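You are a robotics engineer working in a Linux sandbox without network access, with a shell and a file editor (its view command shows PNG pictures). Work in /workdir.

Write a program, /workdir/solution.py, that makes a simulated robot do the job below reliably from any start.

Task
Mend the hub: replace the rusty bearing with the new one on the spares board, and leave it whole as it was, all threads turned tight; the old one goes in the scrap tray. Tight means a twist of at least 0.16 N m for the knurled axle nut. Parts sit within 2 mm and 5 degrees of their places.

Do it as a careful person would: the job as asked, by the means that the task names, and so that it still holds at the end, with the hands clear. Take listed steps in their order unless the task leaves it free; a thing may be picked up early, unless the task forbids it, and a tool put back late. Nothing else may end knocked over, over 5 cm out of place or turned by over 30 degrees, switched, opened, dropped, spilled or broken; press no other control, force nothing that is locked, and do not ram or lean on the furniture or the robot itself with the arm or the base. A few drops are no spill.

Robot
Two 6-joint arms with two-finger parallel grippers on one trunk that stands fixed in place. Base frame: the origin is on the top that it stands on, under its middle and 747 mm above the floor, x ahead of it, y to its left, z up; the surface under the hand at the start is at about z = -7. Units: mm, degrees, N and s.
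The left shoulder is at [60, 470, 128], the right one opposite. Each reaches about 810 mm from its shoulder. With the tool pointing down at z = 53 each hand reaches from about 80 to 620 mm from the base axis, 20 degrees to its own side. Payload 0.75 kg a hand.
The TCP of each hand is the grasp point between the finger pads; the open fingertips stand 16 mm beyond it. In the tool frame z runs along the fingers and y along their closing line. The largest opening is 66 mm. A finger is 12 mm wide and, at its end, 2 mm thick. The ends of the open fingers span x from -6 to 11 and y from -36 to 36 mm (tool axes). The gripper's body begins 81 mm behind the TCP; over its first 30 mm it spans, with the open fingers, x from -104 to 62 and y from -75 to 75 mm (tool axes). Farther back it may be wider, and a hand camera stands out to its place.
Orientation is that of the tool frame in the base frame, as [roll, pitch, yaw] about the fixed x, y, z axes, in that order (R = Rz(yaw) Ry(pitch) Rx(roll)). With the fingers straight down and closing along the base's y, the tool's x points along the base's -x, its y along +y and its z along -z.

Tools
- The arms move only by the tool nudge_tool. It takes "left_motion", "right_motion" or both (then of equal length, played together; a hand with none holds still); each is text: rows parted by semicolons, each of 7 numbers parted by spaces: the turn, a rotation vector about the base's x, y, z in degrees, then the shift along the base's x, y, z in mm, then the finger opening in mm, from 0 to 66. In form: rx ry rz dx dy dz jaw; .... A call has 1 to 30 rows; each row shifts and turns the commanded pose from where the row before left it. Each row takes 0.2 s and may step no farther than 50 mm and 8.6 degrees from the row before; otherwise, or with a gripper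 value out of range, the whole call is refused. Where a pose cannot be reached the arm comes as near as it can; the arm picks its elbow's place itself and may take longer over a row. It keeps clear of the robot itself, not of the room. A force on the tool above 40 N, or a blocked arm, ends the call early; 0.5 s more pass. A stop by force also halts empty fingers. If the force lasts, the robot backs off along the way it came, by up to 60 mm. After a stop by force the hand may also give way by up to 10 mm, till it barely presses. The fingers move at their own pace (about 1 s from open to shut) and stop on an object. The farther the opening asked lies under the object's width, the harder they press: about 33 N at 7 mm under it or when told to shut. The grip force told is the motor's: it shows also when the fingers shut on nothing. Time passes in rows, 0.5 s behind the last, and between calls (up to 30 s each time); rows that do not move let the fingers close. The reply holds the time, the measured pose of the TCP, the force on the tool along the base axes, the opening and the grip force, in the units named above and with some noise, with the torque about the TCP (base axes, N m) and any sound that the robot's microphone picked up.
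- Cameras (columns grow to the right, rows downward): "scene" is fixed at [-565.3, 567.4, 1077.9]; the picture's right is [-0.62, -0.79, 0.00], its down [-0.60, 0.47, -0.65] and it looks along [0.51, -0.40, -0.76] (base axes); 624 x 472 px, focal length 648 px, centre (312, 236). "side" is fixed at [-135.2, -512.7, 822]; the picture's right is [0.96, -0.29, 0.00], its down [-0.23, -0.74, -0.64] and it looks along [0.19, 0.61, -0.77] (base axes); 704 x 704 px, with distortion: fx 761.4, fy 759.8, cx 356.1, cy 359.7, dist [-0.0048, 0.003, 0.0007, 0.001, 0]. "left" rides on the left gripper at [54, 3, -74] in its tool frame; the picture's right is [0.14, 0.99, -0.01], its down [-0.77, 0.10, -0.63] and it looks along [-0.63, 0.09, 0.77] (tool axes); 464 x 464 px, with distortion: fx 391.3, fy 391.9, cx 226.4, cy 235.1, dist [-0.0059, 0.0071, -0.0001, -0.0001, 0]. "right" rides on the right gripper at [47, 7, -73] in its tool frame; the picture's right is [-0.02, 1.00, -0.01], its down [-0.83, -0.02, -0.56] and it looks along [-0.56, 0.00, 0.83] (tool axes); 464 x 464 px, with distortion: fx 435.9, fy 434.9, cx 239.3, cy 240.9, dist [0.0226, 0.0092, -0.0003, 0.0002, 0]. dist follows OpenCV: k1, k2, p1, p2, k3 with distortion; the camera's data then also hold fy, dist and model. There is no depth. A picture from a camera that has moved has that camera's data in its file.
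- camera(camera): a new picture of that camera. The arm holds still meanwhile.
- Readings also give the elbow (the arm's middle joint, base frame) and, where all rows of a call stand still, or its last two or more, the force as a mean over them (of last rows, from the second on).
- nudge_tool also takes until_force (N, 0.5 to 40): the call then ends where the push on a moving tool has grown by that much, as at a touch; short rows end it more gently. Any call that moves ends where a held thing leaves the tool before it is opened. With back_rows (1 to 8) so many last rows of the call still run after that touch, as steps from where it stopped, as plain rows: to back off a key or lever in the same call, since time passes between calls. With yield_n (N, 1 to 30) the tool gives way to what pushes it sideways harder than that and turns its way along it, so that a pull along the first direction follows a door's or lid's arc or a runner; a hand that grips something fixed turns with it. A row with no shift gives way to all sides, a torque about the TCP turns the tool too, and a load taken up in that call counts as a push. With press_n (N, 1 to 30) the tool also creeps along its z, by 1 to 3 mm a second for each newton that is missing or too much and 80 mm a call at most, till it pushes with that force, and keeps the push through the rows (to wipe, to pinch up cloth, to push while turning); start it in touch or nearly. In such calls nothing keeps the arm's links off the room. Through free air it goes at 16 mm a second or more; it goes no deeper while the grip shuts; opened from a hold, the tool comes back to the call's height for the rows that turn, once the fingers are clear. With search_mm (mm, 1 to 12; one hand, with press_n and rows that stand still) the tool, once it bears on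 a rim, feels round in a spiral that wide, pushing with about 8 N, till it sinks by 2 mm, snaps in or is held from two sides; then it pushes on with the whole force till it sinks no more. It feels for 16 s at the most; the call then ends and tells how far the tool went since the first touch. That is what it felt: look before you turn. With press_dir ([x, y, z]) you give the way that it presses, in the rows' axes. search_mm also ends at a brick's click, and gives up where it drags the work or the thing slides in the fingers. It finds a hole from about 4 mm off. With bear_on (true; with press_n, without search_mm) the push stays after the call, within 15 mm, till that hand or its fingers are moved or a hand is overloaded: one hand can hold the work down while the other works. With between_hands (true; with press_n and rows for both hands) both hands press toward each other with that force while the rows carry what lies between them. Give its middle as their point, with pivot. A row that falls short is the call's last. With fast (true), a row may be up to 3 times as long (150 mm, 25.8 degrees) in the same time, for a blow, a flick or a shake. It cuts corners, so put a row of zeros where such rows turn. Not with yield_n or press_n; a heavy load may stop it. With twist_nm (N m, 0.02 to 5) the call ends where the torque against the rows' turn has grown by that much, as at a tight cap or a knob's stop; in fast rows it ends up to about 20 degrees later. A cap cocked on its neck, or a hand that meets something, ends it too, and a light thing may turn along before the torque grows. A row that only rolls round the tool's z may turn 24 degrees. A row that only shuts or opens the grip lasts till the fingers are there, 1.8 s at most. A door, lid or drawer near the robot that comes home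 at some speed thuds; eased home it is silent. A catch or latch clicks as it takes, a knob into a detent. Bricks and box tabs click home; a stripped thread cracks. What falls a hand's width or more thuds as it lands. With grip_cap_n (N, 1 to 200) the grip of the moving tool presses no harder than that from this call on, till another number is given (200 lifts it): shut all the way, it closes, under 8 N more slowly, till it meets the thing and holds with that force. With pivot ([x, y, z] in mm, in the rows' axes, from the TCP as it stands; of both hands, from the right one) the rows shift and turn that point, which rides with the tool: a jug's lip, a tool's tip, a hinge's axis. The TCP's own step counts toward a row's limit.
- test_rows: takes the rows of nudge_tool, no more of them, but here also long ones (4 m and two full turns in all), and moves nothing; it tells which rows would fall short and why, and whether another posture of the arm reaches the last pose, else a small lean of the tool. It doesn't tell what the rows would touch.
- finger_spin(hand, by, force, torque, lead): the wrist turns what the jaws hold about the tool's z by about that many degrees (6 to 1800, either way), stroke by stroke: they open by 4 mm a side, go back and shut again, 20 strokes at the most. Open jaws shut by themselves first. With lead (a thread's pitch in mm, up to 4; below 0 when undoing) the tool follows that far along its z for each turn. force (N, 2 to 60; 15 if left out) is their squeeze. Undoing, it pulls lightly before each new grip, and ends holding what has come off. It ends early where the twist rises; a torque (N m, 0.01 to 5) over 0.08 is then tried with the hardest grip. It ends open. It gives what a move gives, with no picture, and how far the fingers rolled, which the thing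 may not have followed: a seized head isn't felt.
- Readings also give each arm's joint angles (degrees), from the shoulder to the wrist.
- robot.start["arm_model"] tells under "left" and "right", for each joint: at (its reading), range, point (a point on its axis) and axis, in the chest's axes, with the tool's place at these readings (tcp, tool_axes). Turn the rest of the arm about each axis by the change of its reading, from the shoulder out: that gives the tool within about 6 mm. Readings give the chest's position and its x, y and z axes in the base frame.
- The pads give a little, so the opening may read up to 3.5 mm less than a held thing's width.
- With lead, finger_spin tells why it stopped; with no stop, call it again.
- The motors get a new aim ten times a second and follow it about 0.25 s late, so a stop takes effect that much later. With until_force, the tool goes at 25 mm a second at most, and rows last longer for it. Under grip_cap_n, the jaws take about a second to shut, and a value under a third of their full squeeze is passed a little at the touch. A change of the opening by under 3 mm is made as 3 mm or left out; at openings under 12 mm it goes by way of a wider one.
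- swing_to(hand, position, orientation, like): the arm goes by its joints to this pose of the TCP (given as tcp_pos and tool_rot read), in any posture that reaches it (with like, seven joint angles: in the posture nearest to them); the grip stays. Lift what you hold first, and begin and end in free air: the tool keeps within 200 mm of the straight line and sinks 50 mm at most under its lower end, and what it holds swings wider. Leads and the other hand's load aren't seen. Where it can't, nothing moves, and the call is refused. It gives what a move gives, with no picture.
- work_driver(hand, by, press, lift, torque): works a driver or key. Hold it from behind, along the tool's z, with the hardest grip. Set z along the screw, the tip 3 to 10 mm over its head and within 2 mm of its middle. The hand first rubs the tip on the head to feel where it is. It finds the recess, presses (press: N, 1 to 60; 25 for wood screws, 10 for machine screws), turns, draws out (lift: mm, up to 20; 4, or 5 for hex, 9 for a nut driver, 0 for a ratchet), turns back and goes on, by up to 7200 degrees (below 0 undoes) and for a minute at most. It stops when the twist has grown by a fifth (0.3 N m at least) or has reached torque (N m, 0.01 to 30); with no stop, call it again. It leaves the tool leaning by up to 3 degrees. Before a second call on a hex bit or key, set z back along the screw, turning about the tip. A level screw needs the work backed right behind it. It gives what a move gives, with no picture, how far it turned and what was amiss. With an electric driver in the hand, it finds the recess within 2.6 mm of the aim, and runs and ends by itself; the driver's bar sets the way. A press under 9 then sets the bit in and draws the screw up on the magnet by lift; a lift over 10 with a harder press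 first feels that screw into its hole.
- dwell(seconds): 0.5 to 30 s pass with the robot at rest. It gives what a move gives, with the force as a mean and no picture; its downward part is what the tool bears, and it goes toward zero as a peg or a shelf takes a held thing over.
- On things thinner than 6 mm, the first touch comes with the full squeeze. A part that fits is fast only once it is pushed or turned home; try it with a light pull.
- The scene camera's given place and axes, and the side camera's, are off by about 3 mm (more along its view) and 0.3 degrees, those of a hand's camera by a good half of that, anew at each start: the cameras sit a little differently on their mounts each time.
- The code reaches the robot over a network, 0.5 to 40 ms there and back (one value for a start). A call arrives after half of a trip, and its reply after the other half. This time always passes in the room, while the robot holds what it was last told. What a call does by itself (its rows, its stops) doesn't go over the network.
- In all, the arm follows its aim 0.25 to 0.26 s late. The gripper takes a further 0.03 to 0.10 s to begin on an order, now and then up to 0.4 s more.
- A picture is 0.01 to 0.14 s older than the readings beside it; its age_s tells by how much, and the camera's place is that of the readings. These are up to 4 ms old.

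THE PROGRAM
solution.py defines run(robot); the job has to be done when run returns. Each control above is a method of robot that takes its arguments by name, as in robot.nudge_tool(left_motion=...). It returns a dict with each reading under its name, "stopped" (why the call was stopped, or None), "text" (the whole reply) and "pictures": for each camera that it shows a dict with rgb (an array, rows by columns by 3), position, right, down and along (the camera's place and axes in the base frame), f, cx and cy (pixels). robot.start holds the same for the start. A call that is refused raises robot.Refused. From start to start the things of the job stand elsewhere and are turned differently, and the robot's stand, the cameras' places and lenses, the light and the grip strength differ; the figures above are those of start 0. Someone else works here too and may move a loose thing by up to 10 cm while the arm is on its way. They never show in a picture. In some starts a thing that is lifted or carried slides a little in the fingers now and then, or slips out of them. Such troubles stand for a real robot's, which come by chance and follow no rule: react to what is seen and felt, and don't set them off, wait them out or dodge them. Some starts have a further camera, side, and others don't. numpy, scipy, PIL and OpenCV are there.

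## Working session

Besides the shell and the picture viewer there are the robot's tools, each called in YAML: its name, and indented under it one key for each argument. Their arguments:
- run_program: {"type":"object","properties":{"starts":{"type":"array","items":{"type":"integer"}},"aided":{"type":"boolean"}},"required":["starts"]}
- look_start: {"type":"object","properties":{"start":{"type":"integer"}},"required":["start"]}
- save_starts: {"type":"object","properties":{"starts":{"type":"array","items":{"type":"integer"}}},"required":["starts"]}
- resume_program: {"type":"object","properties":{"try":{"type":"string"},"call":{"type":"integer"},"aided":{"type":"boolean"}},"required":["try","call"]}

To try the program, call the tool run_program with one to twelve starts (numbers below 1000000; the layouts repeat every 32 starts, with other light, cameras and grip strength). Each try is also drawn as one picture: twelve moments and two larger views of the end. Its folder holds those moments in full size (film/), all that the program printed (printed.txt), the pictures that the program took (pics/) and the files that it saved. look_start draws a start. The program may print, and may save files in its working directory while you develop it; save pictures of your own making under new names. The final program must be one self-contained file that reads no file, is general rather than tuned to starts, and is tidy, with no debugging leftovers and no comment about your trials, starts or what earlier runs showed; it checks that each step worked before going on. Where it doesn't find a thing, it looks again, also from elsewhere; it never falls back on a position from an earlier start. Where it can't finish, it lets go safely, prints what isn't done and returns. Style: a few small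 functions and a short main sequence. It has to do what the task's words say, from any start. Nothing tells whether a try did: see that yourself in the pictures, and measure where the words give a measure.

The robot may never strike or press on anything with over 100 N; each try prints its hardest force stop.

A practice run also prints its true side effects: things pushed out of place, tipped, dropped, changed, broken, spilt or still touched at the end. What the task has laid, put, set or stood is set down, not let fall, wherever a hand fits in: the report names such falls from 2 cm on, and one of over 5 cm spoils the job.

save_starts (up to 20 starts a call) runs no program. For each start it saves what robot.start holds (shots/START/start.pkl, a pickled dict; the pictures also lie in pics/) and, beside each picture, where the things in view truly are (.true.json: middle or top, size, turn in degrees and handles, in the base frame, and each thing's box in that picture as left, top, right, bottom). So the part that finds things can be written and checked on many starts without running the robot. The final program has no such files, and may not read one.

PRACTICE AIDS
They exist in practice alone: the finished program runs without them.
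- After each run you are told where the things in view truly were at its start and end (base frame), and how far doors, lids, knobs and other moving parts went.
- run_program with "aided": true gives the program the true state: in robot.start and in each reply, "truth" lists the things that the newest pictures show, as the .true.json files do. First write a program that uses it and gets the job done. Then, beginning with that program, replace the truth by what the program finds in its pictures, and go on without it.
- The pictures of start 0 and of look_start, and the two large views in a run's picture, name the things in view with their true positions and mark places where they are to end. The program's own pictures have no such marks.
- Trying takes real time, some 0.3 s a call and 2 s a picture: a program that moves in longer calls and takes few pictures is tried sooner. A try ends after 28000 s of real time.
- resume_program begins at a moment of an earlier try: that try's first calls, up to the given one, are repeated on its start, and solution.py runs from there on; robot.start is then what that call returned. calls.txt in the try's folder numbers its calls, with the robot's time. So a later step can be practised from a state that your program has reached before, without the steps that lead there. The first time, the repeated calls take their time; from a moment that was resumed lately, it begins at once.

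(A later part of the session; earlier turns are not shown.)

```bash
cd /workdir && cat src/a_head.py src/b_vision.py src/y_debug.py
```

```text
"""Replace the rusty bearing of a hub that stands on its axle stand, and scrap the old one.

Lengths are in mm, and z counts from the table top. A pose is a 4 x 4 matrix: a tool's has its origin at
the pinch point between the fingertips, a part's in the middle of its underside.
"""
from contextlib import suppress
from dataclasses import dataclass, replace
from functools import cached_property
from itertools import groupby, product
from operator import itemgetter

import cv2
import numpy as np
from numpy.linalg import inv, norm
from scipy import ndimage
from scipy.interpolate import CubicSpline
from scipy.optimize import least_squares
from scipy.spatial.transform import Rotation


class Trouble(Exception):
    """A step did not work."""


class NoRoom(Trouble):
    """An arm cannot take a pose."""


# ---------------------------------------------------------------- parts

@dataclass(frozen=True, eq=False)
class Part:
    """A turned part, described by its nominal measures."""
    name: str
    height: float
    solids: list                        # cylinders: radius, from height, to height
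    rings: list                         # further circular edges: radius, height
    colour: str = ''
    patches: list = ()                  # circles that have (+1) or lack (-1) the colour: radius, height, sign
    screens: list = ()                  # cylinders of other parts that hide some of this one
    seat: float = 0                     # height of its underside on the axle
    pinch: float = 0                    # height at which it is gripped
    width: float = 0                    # its width there
    waist: float = 5                    # height at which it is gripped when it has tipped over
    bore: float = 0                     # height at which its close fit on the axle begins

    @property
    def radius(self):
        return max(radius for radius, _, _ in self.solids)

    @property
    def rims(self):
        return np.vstack([circle(radius, height, 16) for radius, *ends in self.solids for height in ends])

    @property
    def ring_like(self):
        """Whether it is flat and the same on both faces."""
        return len(self.solids) == 1 and self.height < self.radius

    def span(self, pose):
        """Its width where it is gripped in a pose."""
        return next(2 * radius for radius, _, top in self.solids if top > self.waist) if tipped(pose) else self.width

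    def solids_of(self, others):
        """The cylinders of other parts on the axle, in this part's frame."""
        return [(radius, low + part.seat - self.seat, high + part.seat - self.seat)
                for part in others for radius, low, high in part.solids]

    def joined(self, others):
        """This part and others on the axle as one."""
        rings = [(radius, height + part.seat - self.seat) for part in others for radius, height in part.rings]
        top = max(part.seat + part.height for part in [self, *others])
        return replace(self, height=top - self.seat, solids=self.solids + self.solids_of(others),
                       rings=self.rings + rings)


PITCH, LOWER_SEAT, BARREL, FLANGE_TOP, UPPER_SEAT = 2, 48, 80, 111, 114
AXLE = Part('axle', 148, [(20, 30, 36), (10, 36, 48), (5.75, 48, 136.8), (5.85, 136.8, 146), (5, 147, 148.2)], [])
BEARING = Part('bearing', 10, [(16, 0.3, 9.45)], [(6, 9.45), (8.9, 10), (13.45, 10)], 'blue',
               [(10.3, 10, 1), (12.2, 10, 1), (21, 10, -1)], seat=UPPER_SEAT, pinch=7.5, width=32)
RUSTY = replace(BEARING, name='rusty bearing', colour='rust', pinch=6.5,
                patches=[(9, 10, 1), (14, 10, 1), (24, 10, -1)])
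SPACER = Part('spacer tube', 56, [(8.5, 0.3, 55.7)], [(6, 0.3), (6, 55.7)], seat=58, pinch=48, width=17, waist=22)
SHELL = Part('hub shell', 64,
             [(19.4, 0, 7.3), (27.8, 7.3, 10.2), (15, 10.2, 53.8), (27.8, 53.8, 56.7), (19.4, 56.7, 63.6)], [], 'red',
             [(25, 57, 1), (22, 10, 1), (12, 32, 1), (48, 32, -1)], seat=54, pinch=62.5, width=39, waist=32, bore=60)
CAP = Part('dust cap', 13, [(17, 0.3, 3.2), (10.3, 3.2, 12.6)], [(6.3, 0.3), (6.3, 12.6)],
           seat=124, pinch=9, width=20, waist=2)
NUT = Part('axle nut', 12, [(13.6, 0.3, 11.8)], [(6.3, 0.3), (6.3, 11.8)], seat=137, pinch=6.5, width=26.5)
NUT_TRAVEL = replace(NUT, solids=[(13.6, 0, 21)])
TRAY = Part('scrap tray', 21, [(70, 0, 21)], [], 'yellow', [(15, 4, 1), (30, 4, 1), (44, 12, 1), (72, 12, -1)])


# ---------------------------------------------------------------- geometry

def turn(vector):
    return cv2.Rodrigues(np.asarray(vector, float))[0]


def frame(place=(0, 0, 0), rotation=np.eye(3)):
    pose = np.eye(4)
    pose[:3, :3], pose[:3, 3] = rotation, place
    return pose


def upright(place, yaw=0):
    return frame(place, turn([0, 0, np.radians(yaw)]))


def leaning(tilt):
    return frame(rotation=turn([0, np.radians(tilt), 0]))


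def pointing(place, yaw, lean=0):
    """The tool pose that points down at a place, with the camera facing along yaw and lowered by lean."""
    return upright(place, yaw) @ leaning(180 - lean)


def gap(pose, other):
    """The shift and the rotation vector that lead from the other pose to this one."""
    return np.r_[pose[:3, 3] - other[:3, 3], Rotation.from_matrix(pose[:3, :3] @ other[:3, :3].T).as_rotvec()]


def shifted(pose, step):
    return frame(pose[:3, 3] + step[:3], turn(step[3:]) @ pose[:3, :3])


def raised(pose, height):
    return frame([0, 0, height]) @ pose


def withdrawn(pose, distance):
    return pose @ frame([0, 0, -distance])


def reverse(pose, length):
    """The pose of a part of some length that is turned end for end."""
    return pose @ raised(leaning(180), length)


def tilt_of(pose):
    return np.degrees(np.arctan2(norm(pose[:2, 2]), pose[2, 2]))


def tipped(pose):
    return tilt_of(pose) > 55


def apply(pose, points):
    return np.asarray(points) @ pose[:3, :3].T + pose[:3, 3]


def circle(radius, height, count):
    angle = np.arange(count) * 2 * np.pi / count
    return np.c_[radius * np.cos(angle), radius * np.sin(angle), np.full(count, height)]


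def lattice(reach, step):
    """Shifts that fill a box of the given half sizes."""
    return np.array(list(product(*(np.arange(-(half // step), half // step + 1) * step for half in reach))))


# ---------------------------------------------------------------- seeing

def ramp(value, low, high):
    return np.clip((value - low) / (high - low), 0, 1)


class View:
    """A picture, the pose of its camera, and which of its pixels count."""

    def __init__(self, picture, pose):
        self.lens, self.pose = picture, pose
        self.rgb = np.asarray(picture['rgb'], np.float32)
        self.tones = cv2.GaussianBlur(20 * np.sqrt(self.rgb + 10), (0, 0), 0.7)
        self.clear = np.pad(np.ones(np.subtract(self.rgb.shape[:2], 8), np.float32), 4)

    def hide(self, corners):
        """Disregard the pixels that a convex body covers."""
        cv2.fillConvexPoly(self.clear, cv2.convexHull(self.project(corners).astype(np.int32)), 0)

    def project(self, points):
        lens, local = self.lens, apply(inv(self.pose), points)
        x, y = (np.clip(local[..., k] / np.maximum(local[..., 2], 1), -3, 3) for k in (0, 1))
        k1, k2, p1, p2, k3 = lens.get('dist', np.zeros(5))
        r = np.minimum(x * x + y * y, 1)
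        bulge = 1 + r * (k1 + r * (k2 + r * k3))
        x, y = x * bulge + 2 * p1 * x * y + p2 * (r + 2 * x * x), y * bulge + 2 * p2 * x * y + p1 * (r + 2 * y * y)
        return np.stack([lens['f'] * x + lens['cx'], lens.get('fy', lens['f']) * y + lens['cy']], -1)

    @staticmethod
    def sample(image, pixels):
        return cv2.remap(image, pixels.astype(np.float32), None, cv2.INTER_LINEAR)

    @cached_property
    def hues(self):
        """Logarithms of red over green, of blue over green, and of green."""
        red, green, blue = np.log(cv2.GaussianBlur(self.rgb, (0, 0), 0.7) + 12).transpose(2, 0, 1)
        return red - green, blue - green, green

    def colour(self, name):
        """How much each pixel looks like the named colour, from 0 to 1."""
        red, blue, light = self.hues
        table = [np.median(hue[2 * red + blue <= np.percentile(2 * red + blue, 20)]) for hue in self.hues]
        return self.clear * {
            'red': ramp(red, 0.4, 0.7) * ramp(blue + 0.4 * red, -0.12, 0),
            'rust': ramp(red - blue, 0.03, 0.13) * ramp(abs(red - 0.3), 0.35, 0.25) * ramp(blue, -0.55, -0.4),
            'yellow': ramp(blue, -0.5, -0.8) * ramp(red, 0.45, 0.3),
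            'blue': ramp(blue, 0.12, 0.28) * ramp(blue - red, 0.2, 0.4),
            'bare': (red < 0.55 * table[0]) & (abs(blue - table[1]) < 0.14) & (light > table[2] - 0.7),
            'white': (red > 0.5 * table[0]) & (abs(blue) < 0.3) & (light > table[2] + 0.1),
        }[name]

    @cached_property
    def grain(self):
        """The way the edges run at each pixel, as a vector of the doubled angle that is 1 long on a clear edge."""
        dx, dy = (cv2.Sobel(self.tones, -1, *order, scale=1 / 8) for order in ((1, 0), (0, 1)))
        tensor = np.dstack([term.sum(2) for term in (dx * dx - dy * dy, 2 * dx * dy, dx * dx + dy * dy)])
        tensor = cv2.GaussianBlur(tensor, (0, 0), 1.5)
        return tensor[..., :2] / (tensor[..., 2:] + 3 * np.median(tensor[..., 2]) + 4)

    def support(self, pixels, normals):
        """From -1 to 1, how well an edge across the normal shows at each pixel."""
        x, y = normals.T
        agreement = (self.sample(self.grain, pixels) * np.c_[x * x - y * y, 2 * x * y]).sum(2)
        return agreement * self.sample(self.clear, pixels)

    def edges(self, pixels, normals, reach):
        """The nearest clear edge along each normal: its pixel and a weight."""
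        along = np.arange(-reach - 1, reach + 1.01, 0.5)
        tones = self.sample(self.tones, pixels[:, None] + along[:, None] * normals[:, None])
        slope = norm(tones[:, 2:] - tones[:, :-2], axis=2)
        before, here, after, along = slope[:, :-2], slope[:, 1:-1], slope[:, 2:], along[2:-2]
        merit = ((here > before) & (here >= after)) * np.sqrt(here) * np.exp(-(along / reach) ** 2)
        best = np.arange(len(pixels)), merit.argmax(1)
        bend = np.minimum(before[best] - 2 * here[best] + after[best], -1e-6)
        offset = along[best[1]] + np.clip((before[best] - after[best]) / (4 * bend), -0.5, 0.5)
        weight = ramp(here[best], 3, 14) * (merit[best] > 0) * self.sample(self.clear, pixels[None])[0]
        return pixels + offset[:, None] * normals, weight


def unhidden(points, solids, eye):
    """Which of the points the eye sees past the cylinders."""
    seen, ray = np.ones(len(points), bool), eye - points
    for radius, bottom, top in solids:
        ends = (np.array([[bottom + 0.02], [top - 0.02]]) - points[:, 2]) / ray[:, 2]
        first, last = np.maximum(ends.min(0), 0), np.minimum(ends.max(0), 1)
        nearest = np.clip(-(points * ray)[:, :2].sum(1) / (ray * ray)[:, :2].sum(1), first, last)
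        seen &= (last <= first) | (norm((points + nearest[:, None] * ray)[:, :2], axis=1) > radius - 0.01)
    return seen


def outline(view, part, pose, size):
    """Points on the visible edges of the part, in its own frame, and the edges' normals in the picture."""
    eye = apply(inv(pose), view.pose[:3, 3]) / size
    rims = [(radius, height) for radius, *heights in part.solids for height in heights] + list(part.rings)
    points = [circle(radius, height, int(4 * radius) + 16) for radius, height in rims]
    ways = [np.cross([0, 0, 1], ring) for ring in points]
    for (radius, bottom, top), side in product(part.solids, (-1, 1)):
        angle = np.arctan2(eye[1], eye[0]) + side * np.arccos(min(1, radius / norm(eye[:2])))
        heights = np.arange(bottom + 0.1, top, 2)
        points.append([(radius * np.cos(angle), radius * np.sin(angle), height) for height in heights])
        ways.append([(0, 0, 10)] * len(heights))
    points, ways = np.vstack(points), np.vstack(ways)
    seen = unhidden(points, [*part.solids, *part.screens], eye)
    points, ways = points[seen] * size, ways[seen] / 100
    normals = (view.project(apply(pose, points + ways)) - view.project(apply(pose, points)))[:, ::-1] * [1, -1]
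    return points, normals / norm(normals, axis=1, keepdims=True)


def edge_match(view, part, pose, size, shifts):
    """For each shift of the pose, how well the picture's edges run along the part's."""
    points, normals = outline(view, part, pose, size)
    thin = slice(None, None, len(points) // 120 + 1)
    pixels = view.project(apply(pose, points[thin]) + shifts[:, None])
    seen = np.maximum(view.sample(view.clear, pixels).mean(1), 0.6)
    return np.maximum(view.support(pixels, normals[thin]).mean(1), 0) / seen


def all_round_match(view, part, pose, size):
    """How well the part's edges show on all its sides; a side without any spoils it."""
    points, normals = outline(view, part, pose, size)
    pixels = view.project(apply(pose, points))
    side = (np.arctan2(*(2 * pixels - pixels.min(0) - pixels.max(0)).T) // (np.pi / 3)).astype(int) % 6
    means = np.bincount(side, view.support(pixels[None], normals)[0], 6) / np.maximum(np.bincount(side, None, 6), 1)
    return np.maximum(means, 0.03).prod() ** (1 / 6)


def colour_match(view, part, pose, size, shifts):
    """For each shift of the pose, how well the part's colour shows on it and ends around it."""
    colour, shares = view.colour(part.colour), []
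    for wanted in (1, -1):
        points = np.vstack([circle(radius, height, 16) for radius, height, sign in part.patches if sign == wanted])
        pixels = view.project(apply(pose, points * size) + shifts[:, None])
        seen = np.maximum(view.sample(view.clear, pixels).mean(1), 0.5)
        shares.append(view.sample(colour, pixels).mean(1) / seen)
    return shares[0] * (1 - 0.8 * shares[1])


def match(view, part, pose, size, shifts=np.zeros((1, 3))):
    score = edge_match(view, part, pose, size, shifts)
    return score * np.sqrt(colour_match(view, part, pose, size, shifts)) if part.colour else score


def search(view, part, pose, size, reach, depth=0):
    """The best matching pose within a reach sideways and a depth along the line of sight."""
    sight = apply(pose, [0, 0, part.height * size]) - view.pose[:3, 3]
    step = max(norm(sight) / 140, reach / 80)
    deeper = np.linspace(-depth, depth, 9 if depth else 1)[:, None, None]
    shifts, peaks = lattice((reach, reach, 0), step), [np.zeros(3)]
    for measure in (match, colour_match) if part.colour else (match,):
        rough = measure(view, part, pose, size, shifts)
        for _ in range(3):
            peaks.append(shifts[rough.argmax()])
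            rough[norm(shifts - peaks[-1], axis=1) < 3.5 * step] = -1
    close = np.reshape([peak + lattice((3, 3, 0), 0.375) * step + deeper * (sight + peak) / norm(sight + peak)
                        for peak in np.unique(peaks, axis=0)], (-1, 3))
    return frame(close[match(view, part, pose, size, close).argmax()]) @ pose


def fit(view, part, pose, size, play, reaches=(6, 4, 3, 2)):
    """Refine a pose on the picture's edges; play is the likely error of x, y, z (mm) and the tilt (degrees)."""
    middle = frame([0, 0, part.height * size])
    spread = np.r_[play[:3], np.radians([play[3]] * 2)]

    def moved(change):
        shift, tilt = np.split(np.r_[change * spread, 0], 2)
        return frame(shift) @ pose @ middle @ frame(rotation=turn(tilt)) @ inv(middle)

    def misfit(change):
        across = ((view.project(apply(moved(change), points)) - found) * normals).sum(1) * 3 / reach
        return np.r_[weight * np.sign(across) * np.sqrt(np.log1p(across ** 2)) / 2, change]

    change = np.zeros(5)
    for reach in reaches:
        points, normals = outline(view, part, moved(change), size)
        found, weight = view.edges(view.project(apply(moved(change), points)), normals, reach)
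        change = least_squares(misfit, change, max_nfev=12).x
    return moved(change)


def camera_pose(picture):
    axes = np.transpose([picture['right'], picture['down'], picture['along']])
    return frame(picture['position'], Rotation.from_matrix(axes).as_matrix())


import pickle, sys, time, traceback  #D
np.set_printoptions(precision=2, suppress=True, linewidth=400)  #D
_files = {1: open('dbg.txt', 'w'), 2: open('all.txt', 'w')}; TRUTH = {}; STATE = dict(t=0, n=0, p=0, shown=[])  #D
def note(*a, level=1):  #D
    for k in range(level, 3): print('%d/%.0f' % (STATE['n'], STATE['t']), *a, file=_files[k], flush=True)  #D
def heard(arm, reply):  #D
    odd = [l for l in reply['text'].split('\n') if not l.startswith(('left_', 'right_', 'chest', 'time_s')) and 'joints allow' not in l and 'stops so far' not in l]  #D
    if odd: note('  !', arm.hand, odd, arm.pose[:3, 3], reply[arm.hand + '_force'])  #D
def truth(*names):  #D
    return [(t['name'][:7], *[round(v) for v in t['centre']], t['tilt']) for t in TRUTH.get('now', []) if 'tilt' in t and any(n in t['name'] for n in names)]  #D
def shown(view, part, pose, size, tag, **more):  #D
    score = match(view, part, pose, size)[0]  #D
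    STATE['shown'].append(dict(n=view.lens['n'], cam=view.pose, clear=np.packbits(view.clear > 0), part=vars(part).copy(), pose=pose, size=size, tag=tag, score=score, truth=TRUTH.get('now'), **more))  #D
    pickle.dump(STATE['shown'], open('shown.pkl', 'wb'))  #D
    note('  see', tag, part.name, pose[:3, 3], np.degrees(pose[:2, 2]).round(1), round(float(score), 2), *['%s %s' % (k, np.round(v, 2)) for k, v in more.items() if k[-1] != '_'], 'p%d' % view.lens['n'], level=2)  #D
class Spy:  #D
    def __init__(self, robot):  #D
        self._r, self.start, self.Refused = robot, robot.start, robot.Refused; TRUTH['now'] = robot.start.get('truth', [])  #D
    def __getattr__(self, name):  #D
        def call(**k):  #D
            o = getattr(self._r, name)(**k); STATE['n'] += 1; STATE['t'] = o.get('time_s', STATE['t'])  #D
            if 'truth' in o: TRUTH['now'] = o['truth']  #D
            for p in o.get('pictures', {}).values(): p['n'] = STATE['p']; STATE['p'] += 1  #D
            return o  #D
        return call  #D
RESUME = None  #D
def keep(bench, steps):  #D
    names = {id(v): k for k, v in globals().items() if isinstance(v, (Part, type, type(keep))) and k not in ('Rotation',)}  #D
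    class P(pickle.Pickler):  #D
        def persistent_id(self, o): return 'robot' if o is bench.robot else names.get(id(o))  #D
    with open('state%d.pkl' % STATE['n'], 'wb') as f: P(f).dump((bench, steps, STATE['n'], list(bench.robot.start['pictures'])))  #D
def restore(robot):  #D
    class U(pickle.Unpickler):  #D
        def persistent_load(self, k): return robot if k == 'robot' else globals()[k]  #D
    import io, zlib  #D
    bench, steps, STATE['n'], cams = U(io.BytesIO(zlib.decompress(min(RESUME, key=lambda r: abs(r[0] - robot.start['time_s']))[1]))).load(); robot.start = dict(pictures=cams)  #D
    if 'experiment' in globals(): steps = experiment(bench, steps)  #D
    return bench, steps  #D
```

```bash
cd /workdir && cat src/f_handle.py src/z_main.py
```

```text
# ---------------------------------------------------------------- handling loose parts

LEANS = (30, 15, 45, 0, -20, -45)       # between the fingers and the axis of a part that is only to be moved


def grips(bench, arm, part, pose, leans):
    """Tool poses that grip a part with fairly level jaws, the handiest first; a tipped part is taken from above."""
    heading, height = arm.heading(pose[:3, 3]), part.pinch
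    liked = pointing(pose[:3, 3], heading, leans[0] * (not tipped(pose)))
    if tipped(pose):
        height, leans = part.waist, [side * tilt_of(pose) + more for side in (1, -1) for more in (0, 15, -15)]
    poses = (withdrawn(pose @ pointing([0, 0, height * bench.size], heading + swing, lean), -2.5 * tipped(pose))
             for lean in leans for swing in range(-180, 180, 15))
    return sorted((each for each in poses if abs(each[2, 1]) < 0.45 and each[2, 2] < -0.55),
                  key=lambda each: norm(gap(each, liked)[3:]) + 10 * abs(each[2, 1]))


def carries(arm, place, tilts=(0,)):
    """Tool poses that hold the load at a place, upright or at one of some tilts, the handiest first."""
    held = inv(arm.hold)
    held = upright([0, 0, 0], np.degrees(np.arctan2(held[0, 1], held[1, 1]))) @ held
    for tilt, swing in product(tilts, SWINGS):
        low = apply(leaning(tilt), arm.load.rims)[:, 2].min() * bool(tilt)
        yield upright(place, arm.heading(place) + swing) @ raised(leaning(tilt), -low) @ held


def placings(arm, place):
    """Tool poses that set the load down at a place; a ring may touch down with its edge."""
    if arm.load.ring_like:
        return carries(arm, place, (0, 15, -15, 30, -30, 50, -50))
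    return carries(arm, place, (tilt_of(-arm.hold), -tilt_of(-arm.hold)) if tipped(-arm.hold) else (0,))


def grasp(bench, arm, part, rest, pose, over=0):
    """Lower the open fingers round a part that rests in a pose, from some height over it, and grip it."""
    arm.span = part.span(rest) * bench.size
    arm.jaw = arm.span + (7 if part in bench.stack else 18)
    arm.move(raised(pose, apply(rest, part.rims * bench.size)[:, 2].max() - pose[2, 3] + over + 14))
    if arm.creep(pose, stride=10) > 3 + 2.5 * tipped(rest):
        raise Trouble(f'the fingers do not get round the {part.name}')
    arm.grip(0)
    note(' grasp', part.name, arm.width, arm.squeeze, 'f', arm.force, (inv(arm.pose) @ rest)[:3, 3], level=2)  #D
    if not arm.holds:
        raise Trouble(f'the fingers missed the {part.name}')
    arm.load, arm.hold = part, inv(arm.pose) @ rest
    check_load(bench, arm)


def check_load(bench, arm):
    """Measure in a picture how the load sits in the fingers now."""
    part, view, size, held = arm.load, arm.view(past_load=False), bench.size, arm.pose @ arm.hold
    model = replace(part, colour='', screens=part.solids_of([AXLE] * (part in bench.stack)))
    poses = [fit(view, model, search(view, model, held, size, 0), size, (2, 2, 1, 0.7))]
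    for tilt in (0, -0.2, 0.2):
        pose = search(view, model, arm.pose @ frame(rotation=turn([0, tilt, 0])) @ arm.hold, size, 7, 8)
        poses.append(fit(view, model, pose, size, (4, 4, 4, 4 if tilt else 1)))
    scores = [match(view, model, pose, size)[0] - doubt for pose, doubt in zip(poses, (0, 0.08, 0.18, 0.18))]
    shown(view, model, poses[np.argmax(scores)], size, 'hand', scores=np.round(scores, 2), slid=gap(inv(arm.pose) @ poses[np.argmax(scores)], arm.hold) * [1, 1, 1, 57, 57, 57], free=gap(inv(arm.pose) @ poses[1], arm.hold) * [1, 1, 1, 57, 57, 57], held_=held, tool_=arm.pose)  #D
    if max(scores) < 0.33 or not arm.holds:
        raise Trouble(f'the {part.name} is not in the fingers')
    arm.hold = inv(arm.pose) @ poses[np.argmax(scores)]


def let_go(arm, rise):
    """Open the fingers a little and draw them off upward."""
    arm.grip(arm.width + 14)
    arm.load = None
    arm.move(raised(arm.target, rise))


def back_off(arm):
    """Open the fingers wide and draw them back from what they helped to hold."""
    arm.load = None
    arm.grip(66)
    arm.move(withdrawn(arm.target, 60))
    arm.busy = False


def pick_up(bench, part, arm, leans):
    """Take a loose part that has been found, once a close look shows it lying as expected."""
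    for _ in range(4):
        known = bench.loose[part]
        pose = bench.posture(arm, grips(bench, arm, part, known, leans), [part, TRAY], part.span(known) + 18)
        arm.jaw = min(part.span(known) + 24, 66)
        stands = [backed(arm, pose, 75), withdrawn(pose, 110)] * int(tipped(known)) + [withdrawn(pose, 50)]
        bench.travel(arm, next((each for each in stands if bench.fits(arm, [each], [part], arm.jaw, 0)), stands[-1]))
        if not sees(bench, arm.view(), part, known, 30):
            raise Trouble(f'the {part.name} is no longer where it was')
        rest = bench.loose[part]
        if rest[:3, 2] @ known[:3, 2] > 0.98 and norm(gap(rest, known)[:2]) < 10:
            options = grips(bench, arm, part, rest, leans) or [rest @ inv(known) @ pose]
            grasp(bench, arm, part, rest, min(options, key=lambda each: norm(gap(each, pose)[3:])))
            del bench.loose[part]
            return arm.move(raised(arm.target, 45))
    raise Trouble(f'it is not to be seen how the {part.name} lies')


def set_down(bench, arm, place):
    """Set the load down at a place by touch, and let go."""
    part = arm.load
    pose = bench.posture(arm, placings(arm, place), [TRAY], part.width + 18)
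    rest = pose @ arm.hold
    bench.travel(arm, raised(pose, 50))
    check_load(bench, arm)
    arm.move(raised(rest @ inv(arm.hold), 28))
    if arm.creep(raised(rest @ inv(arm.hold), 8), stride=6) > 2 or arm.creep(raised(rest @ inv(arm.hold), -12)) < 0.5:
        raise Trouble(f'the {part.name} does not come to rest where it should')
    bench.loose[part] = frame((arm.pose @ arm.hold)[:3, 3])
    note(' set', part.name, bench.loose[part][:3, 3])  #D
    let_go(arm, 50)


def free_spot(bench, arm, taker, leans):
    """A bare place on the table where the arm can set its load down and the taker can grip it, or None."""
    margin = np.min([CELL * ndimage.distance_transform_edt(bench.bare), distances(bench.hub) - 75,
                     *(distances(pose[:3, 3]) - part.radius - 5 for part, pose in bench.loose.items())], axis=0)
    cost = 0.3 * distances(bench.hub) - 4 * np.minimum(margin - arm.load.radius, 45) - np.minimum(distances(0), 170)
    for shoulder in (arm.shoulder, taker.shoulder):
        behind_trunk = (CELLS[..., 0] < 80) & (CELLS[..., 1] * np.sign(shoulder[1]) < 110)
        cost += 0.25 * np.maximum(abs(distances(shoulder) - 380), 70)
        cost[(margin < arm.load.radius + 12) | (distances(shoulder) > 670) | behind_trunk] = np.inf
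    best = None, 0
    while np.isfinite(cost.min()) and best[1] < 14:
        place = CELLS.reshape(-1, 3)[cost.argmin()] * 1.
        options = (arm, list(placings(arm, place))), (taker, grips(bench, taker, arm.load, frame(place), leans))
        for room in (2, 8, 14):
            if room > best[1] and all(bench.fits(*each, (), arm.load.width + 18, 50, room) for each in options):
                best = place, room
        cost[distances(place) < 20] = np.inf
    return best[0]


def put_aside(bench, arm, taker, leans=(0,)):
    """Stand the arm's load on the table where the taker can grip it, if possible at one of the leans."""
    for each in (leans, LEANS):
        place = free_spot(bench, arm, taker, each)
        if place is not None:
            return set_down(bench, arm, place)
    raise NoRoom(f'there is no free place for the {arm.load.name}')


def take_over(bench, taker, giver):
    """Let the taker grip the top of the giver's load, with its jaws across the giver's."""
    part, rest = giver.load, giver.pose @ giver.hold
    across = np.degrees(np.arctan2(giver.hold[1, 1], giver.hold[1, 0]))
    grip = min((pointing([0, 0, part.pinch * bench.size], across + swing) for swing in (0, 180)),
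               key=lambda each: abs(taker.joints_for(rest @ each)[5]))
    taker.span = part.width * bench.size
    taker.jaw = taker.span + 22
    bench.travel(taker, withdrawn(rest @ grip, 60))
    view, model = taker.view(), replace(part, colour='')
    view.pose = inv(rest) @ view.pose
    seen = fit(view, model, search(view, model, frame(), bench.size, 8), bench.size, (3, 3, 2, 2))
    shown(view, model, seen, bench.size, 'over')  #D
    if match(view, model, seen, bench.size)[0] > 0.3:
        rest = rest @ seen
    taker.busy = True
    for short in (1.5, 4, 6.5):
        for distance in (25, 18, short, short):
            taker.move(withdrawn(rest @ grip, distance), 5)
            taker.trim += (taker.goal - taker.joints) / 2
        with suppress(Trouble):
            taker.grip(0)
        taker.play([], rest=3)
        note(' taken', taker.width, taker.span, (inv(rest @ grip) @ taker.pose)[:3, 3])  #D
        if taker.holds:
            taker.load, taker.hold, taker.busy = part, inv(taker.pose) @ rest, False
            return back_off(giver)
        taker.grip(taker.span + 22)
    raise Trouble(f'the fingers missed the {part.name}')


def turn_up(bench, giver):
    """Pass a load that was picked up tipped to the other hand, between the shoulders."""
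    taker, (x, y, z) = bench.other(giver), giver.hold[:3, 2]
    place = 0.54 * giver.shoulder + 0.46 * taker.shoulder + [0, 0, 140]
    roll = np.clip(np.degrees(np.arctan2(y, -x)), -165, 165) * (z < 0.95)
    offer = pointing(place, giver.heading(place) - giver.veer, 45 if z < 0.3 else 90)
    bench.travel(giver, offer @ upright([0, 0, 0], roll))
    giver.busy = True
    try:
        take_over(bench, taker, giver)
    finally:
        giver.busy = False


def way_to_grip(bench, part, taker, leans):
    """The arm that is to take a loose part, and the leans; if possible, the taker and these leans."""
    pose = bench.loose[part]
    for arm, tilts in ((taker, leans), (taker, LEANS), (bench.other(taker), LEANS)):
        if bench.fits(arm, grips(bench, arm, part, pose, tilts), [part, TRAY], part.span(pose) + 18):
            return arm, tilts
    return taker, leans


def fetch(bench, part, taker, leans=(0,)):
    """Get a loose part into the taker's fingers at one of the leans, by way of the table or the other hand."""
    for _ in range(8):
        holder = bench.holder(part)
        if holder is taker and -taker.hold[2, 2] > np.cos(np.radians(max(leans) + 18)):
            return
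        if not holder:
            find(bench, part)
            pick_up(bench, part, *way_to_grip(bench, part, taker, leans))
        elif tipped(-holder.hold) and not part.ring_like:
            turn_up(bench, holder)
        else:
            put_aside(bench, holder, taker, leans)
            pick_up(bench, part, *way_to_grip(bench, part, taker, leans))
    raise Trouble(f'the {part.name} does not come into the {taker.hand} hand')


def park(bench, part):
    """Stand a part that has come off the hub on the table."""
    fetch(bench, part, bench.worker, (0, *LEANS))
    put_aside(bench, bench.worker, bench.worker)


def scrap(bench, part):
    """Lay a part in the scrap tray, and see that it lies there."""
    if TRAY not in bench.loose:
        find_tray(bench, bench.helper)
    place = bench.loose[TRAY][:3, 3]
    arm = bench.holder(part)
    if not arm or not bench.fits(arm, placings(arm, place), [TRAY], 66, 120, 12):
        arm = bench.nearest(place)
    fetch(bench, part, arm, (0, *LEANS))
    place = find_tray(bench, arm)
    set_down(bench, arm, place + [0, 0, 3])
    if not sees(bench, look(bench, arm, place + [0, 0, 12], 70), part, frame(place + [0, 0, 3]), 40):
        raise Trouble(f'the {part.name} is not in the tray')


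# ---------------------------------------------------------------- the job

VEERS = (0, 15, -15, 0, 30, -30)                # how the hands are turned in each attempt at a step
FAULTS = (Trouble, ValueError, cv2.error)       # a picture that cannot be evaluated is trouble too


def survey(bench):
    """See from afar where the things are, and choose the arm that works on the hub."""
    views = []
    for _ in range(2):
        views += bench.overview()
        bench.leaflet = find_leaflet(2 * views + [arm.view() for arm in bench.arms])
        for arm in bench.arms:
            bench.rest(arm)
    for part in (TRAY, BEARING):
        bench.loose.update({part: frame(place) for place in sightings(views, part, 4)[:1]})
    for place in sightings(views, SHELL, SHELL.seat):
        bench.hub, bench.worker, bench.helper = place, bench.nearest(place), bench.other(bench.nearest(place))
        with suppress(Trouble):
            calibrate(bench, bench.worker)
            note('size %.3f' % bench.size, [round(t['size'][2] / 148, 3) for t in TRUTH['now'] if t['name'] == 'axle stand'], 'leaflet', [apply(inv(bench.leaflet), t['centre'])[:2] - [97, 0] for t in TRUTH['now'] if t['name'] == 'hub leaflet'])  #D
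            return
    raise Trouble('the hub is not to be seen')


def calibrate_helper(bench):
    """Bring the helper's calibration in line with the worker's, by way of the hub that both see."""
    find_hub(bench)
    before = bench.hub
    calibrate(bench, bench.helper)
    find_hub(bench)
    if norm(bench.hub - before) > 5:
        raise Trouble('the hub has been moved')


def inspect_bearings(bench):
    """See whether the upper bearing has rust or a clean blue seal; gives the steps that follow from that."""
    view, pose = find_hub(bench), frame(bench.on_axle(UPPER_SEAT))
    blue, rust = (colour_match(view, part, pose, bench.size, np.zeros((1, 3)))[0] for part in (BEARING, RUSTY))
    note(' colours', blue, rust)  #D
    if abs(blue - rust) < 0.15:
        raise Trouble('it is not to be seen which bearing is rusty')
    if blue > rust:
        below, rusty, above = [], replace(RUSTY, seat=LOWER_SEAT), [SPACER, SHELL.joined([BEARING])]
    else:
        below, rusty, above = [SPACER, SHELL], RUSTY, []
    spare = replace(BEARING, name='new bearing', seat=rusty.seat)
    bench.stack = [*below, rusty, *above]
    bench.loose = {spare if part is BEARING else part: pose for part, pose in bench.loose.items()}
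    return [(remove, part) for part in [*reversed(above), rusty]] + [(mount, part) for part in [spare, *above]]


def remove(bench, part):
    """Take a part off the axle and put it aside, or in the tray if it is rusty."""
    if part in bench.stack:
        take_off(bench, part)
    (scrap if part.colour == 'rust' else park)(bench, part)


def mount(bench, part):
    """Put a part on the axle, and see that it is on its seat."""
    if part not in bench.stack:
        (start_nut if part is NUT else slide_on)(bench, part)
    if part is NUT:
        screw_down(bench)
    elif part.seat + part.height == CAP.seat:
        press_home(bench)
    high = height_on_axle(bench, find_hub(bench), part, 14)
    note(' mounted', part.name, high, truth(part.name[-4:], 'stand'))  #D
    if high is None or high > 2:
        raise Trouble(f'the {part.name} is not on its seat')


def trace_lost(bench, part, place):
    """Note whether a part that left the fingers at a place has come to lie on the axle or on the table."""
    bench.stack = [each for each in bench.stack if each is not part] + [part]
    if norm((place - bench.hub)[:2]) < 25:
        view = look(bench, bench.worker, bench.on_axle(AXLE.height), 50)
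        if sees_hub(bench, view, 30) and height_on_axle(bench, view, part, 14) is not None:
            return
    bench.loose[bench.stack.pop()] = frame(place * [1, 1, 0])


def recover(bench):
    """After trouble, bring the arms into free air; a part that is caught on the axle is left there."""
    lost = []
    for arm in bench.arms:
        arm.wake()
    for arm in (bench.worker, bench.helper):
        below = bench.hub is not None and norm((arm.pose[:3, 3] - bench.hub)[:2]) < 25
        below = below * max(AXLE.height * bench.size - (arm.pose @ (arm.hold if arm.load else frame()))[2, 3], 0)
        if arm.load and (below > arm.load.bore * bench.size + 3 or not arm.holds):
            lost.append((arm.load, arm.pose[:3, 3]))
            arm.load = None
        if arm.busy:
            back_off(arm)
        elif below or arm.pose[2, 3] < 100:
            arm.grip(arm.jaw if arm.load else arm.width + 14)
            arm.move(raised(arm.target, below + 40))
        arm.wake()
    for part, place in lost:
        trace_lost(bench, part, place)


def persist(bench, step, *details):
    """Do a step; after trouble, recover and try it again with the hands turned another way."""
    for veer in VEERS:
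        bench.worker.veer = bench.helper.veer = veer
        note('STEP', step.__name__, *[getattr(d, 'name', '') for d in details], truth('stand', *[d.name[-5:] for d in details if hasattr(d, 'name')]))  #D
        try:
            return step(bench, *details)
        except FAULTS:
            note('TROUBLE', traceback.format_exc().split('Trouble: ')[-1].split('NoRoom: ')[-1].strip(), '|', ' '.join('%s:%d' % (f.name, f.lineno) for f in traceback.extract_tb(sys.exc_info()[2])[1:]))  #D
            if veer == VEERS[-1]:
                raise
        with suppress(*FAULTS):
            recover(bench)


def withdraw(bench):
    """Set down whatever is still held, and take the hands out of the way."""
    with suppress(*FAULTS):
        recover(bench)
    for arm in bench.arms:
        with suppress(*FAULTS):
            if arm.load:
                put_aside(bench, arm, arm)
            if not arm.busy:
                bench.rest(arm)


def run(robot):
    robot = Spy(robot)  #D
    bench = Bench(robot) if not RESUME else None  #D
    bench = Bench(robot)  #R
    steps = [(survey,), (calibrate_helper,), (gauge_fingers,),
             (remove, NUT), (remove, CAP), (inspect_bearings,), (mount, CAP), (mount, NUT)]
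    if RESUME: bench, steps = restore(robot)  #D
    try:
        while steps:
            keep(bench, steps)  #D
            steps[:1] = persist(bench, *steps[0]) or []
        print('The hub is mended, and the rusty bearing is in the scrap tray.')
    except FAULTS as trouble:
        undone = [' '.join([step.__name__, *(part.name for part in parts)]) for step, *parts in steps]
        print(f'Stopped because {trouble}. Not done: {", ".join(undone)}.')
    except Exception: note(traceback.format_exc()[-1200:]); print('CRASH'); return  #D
    withdraw(bench)
    bench.overview(); note('END', truth('stand', 'bear', 'shell', 'cap', 'nut', 'spacer'))  #D
```

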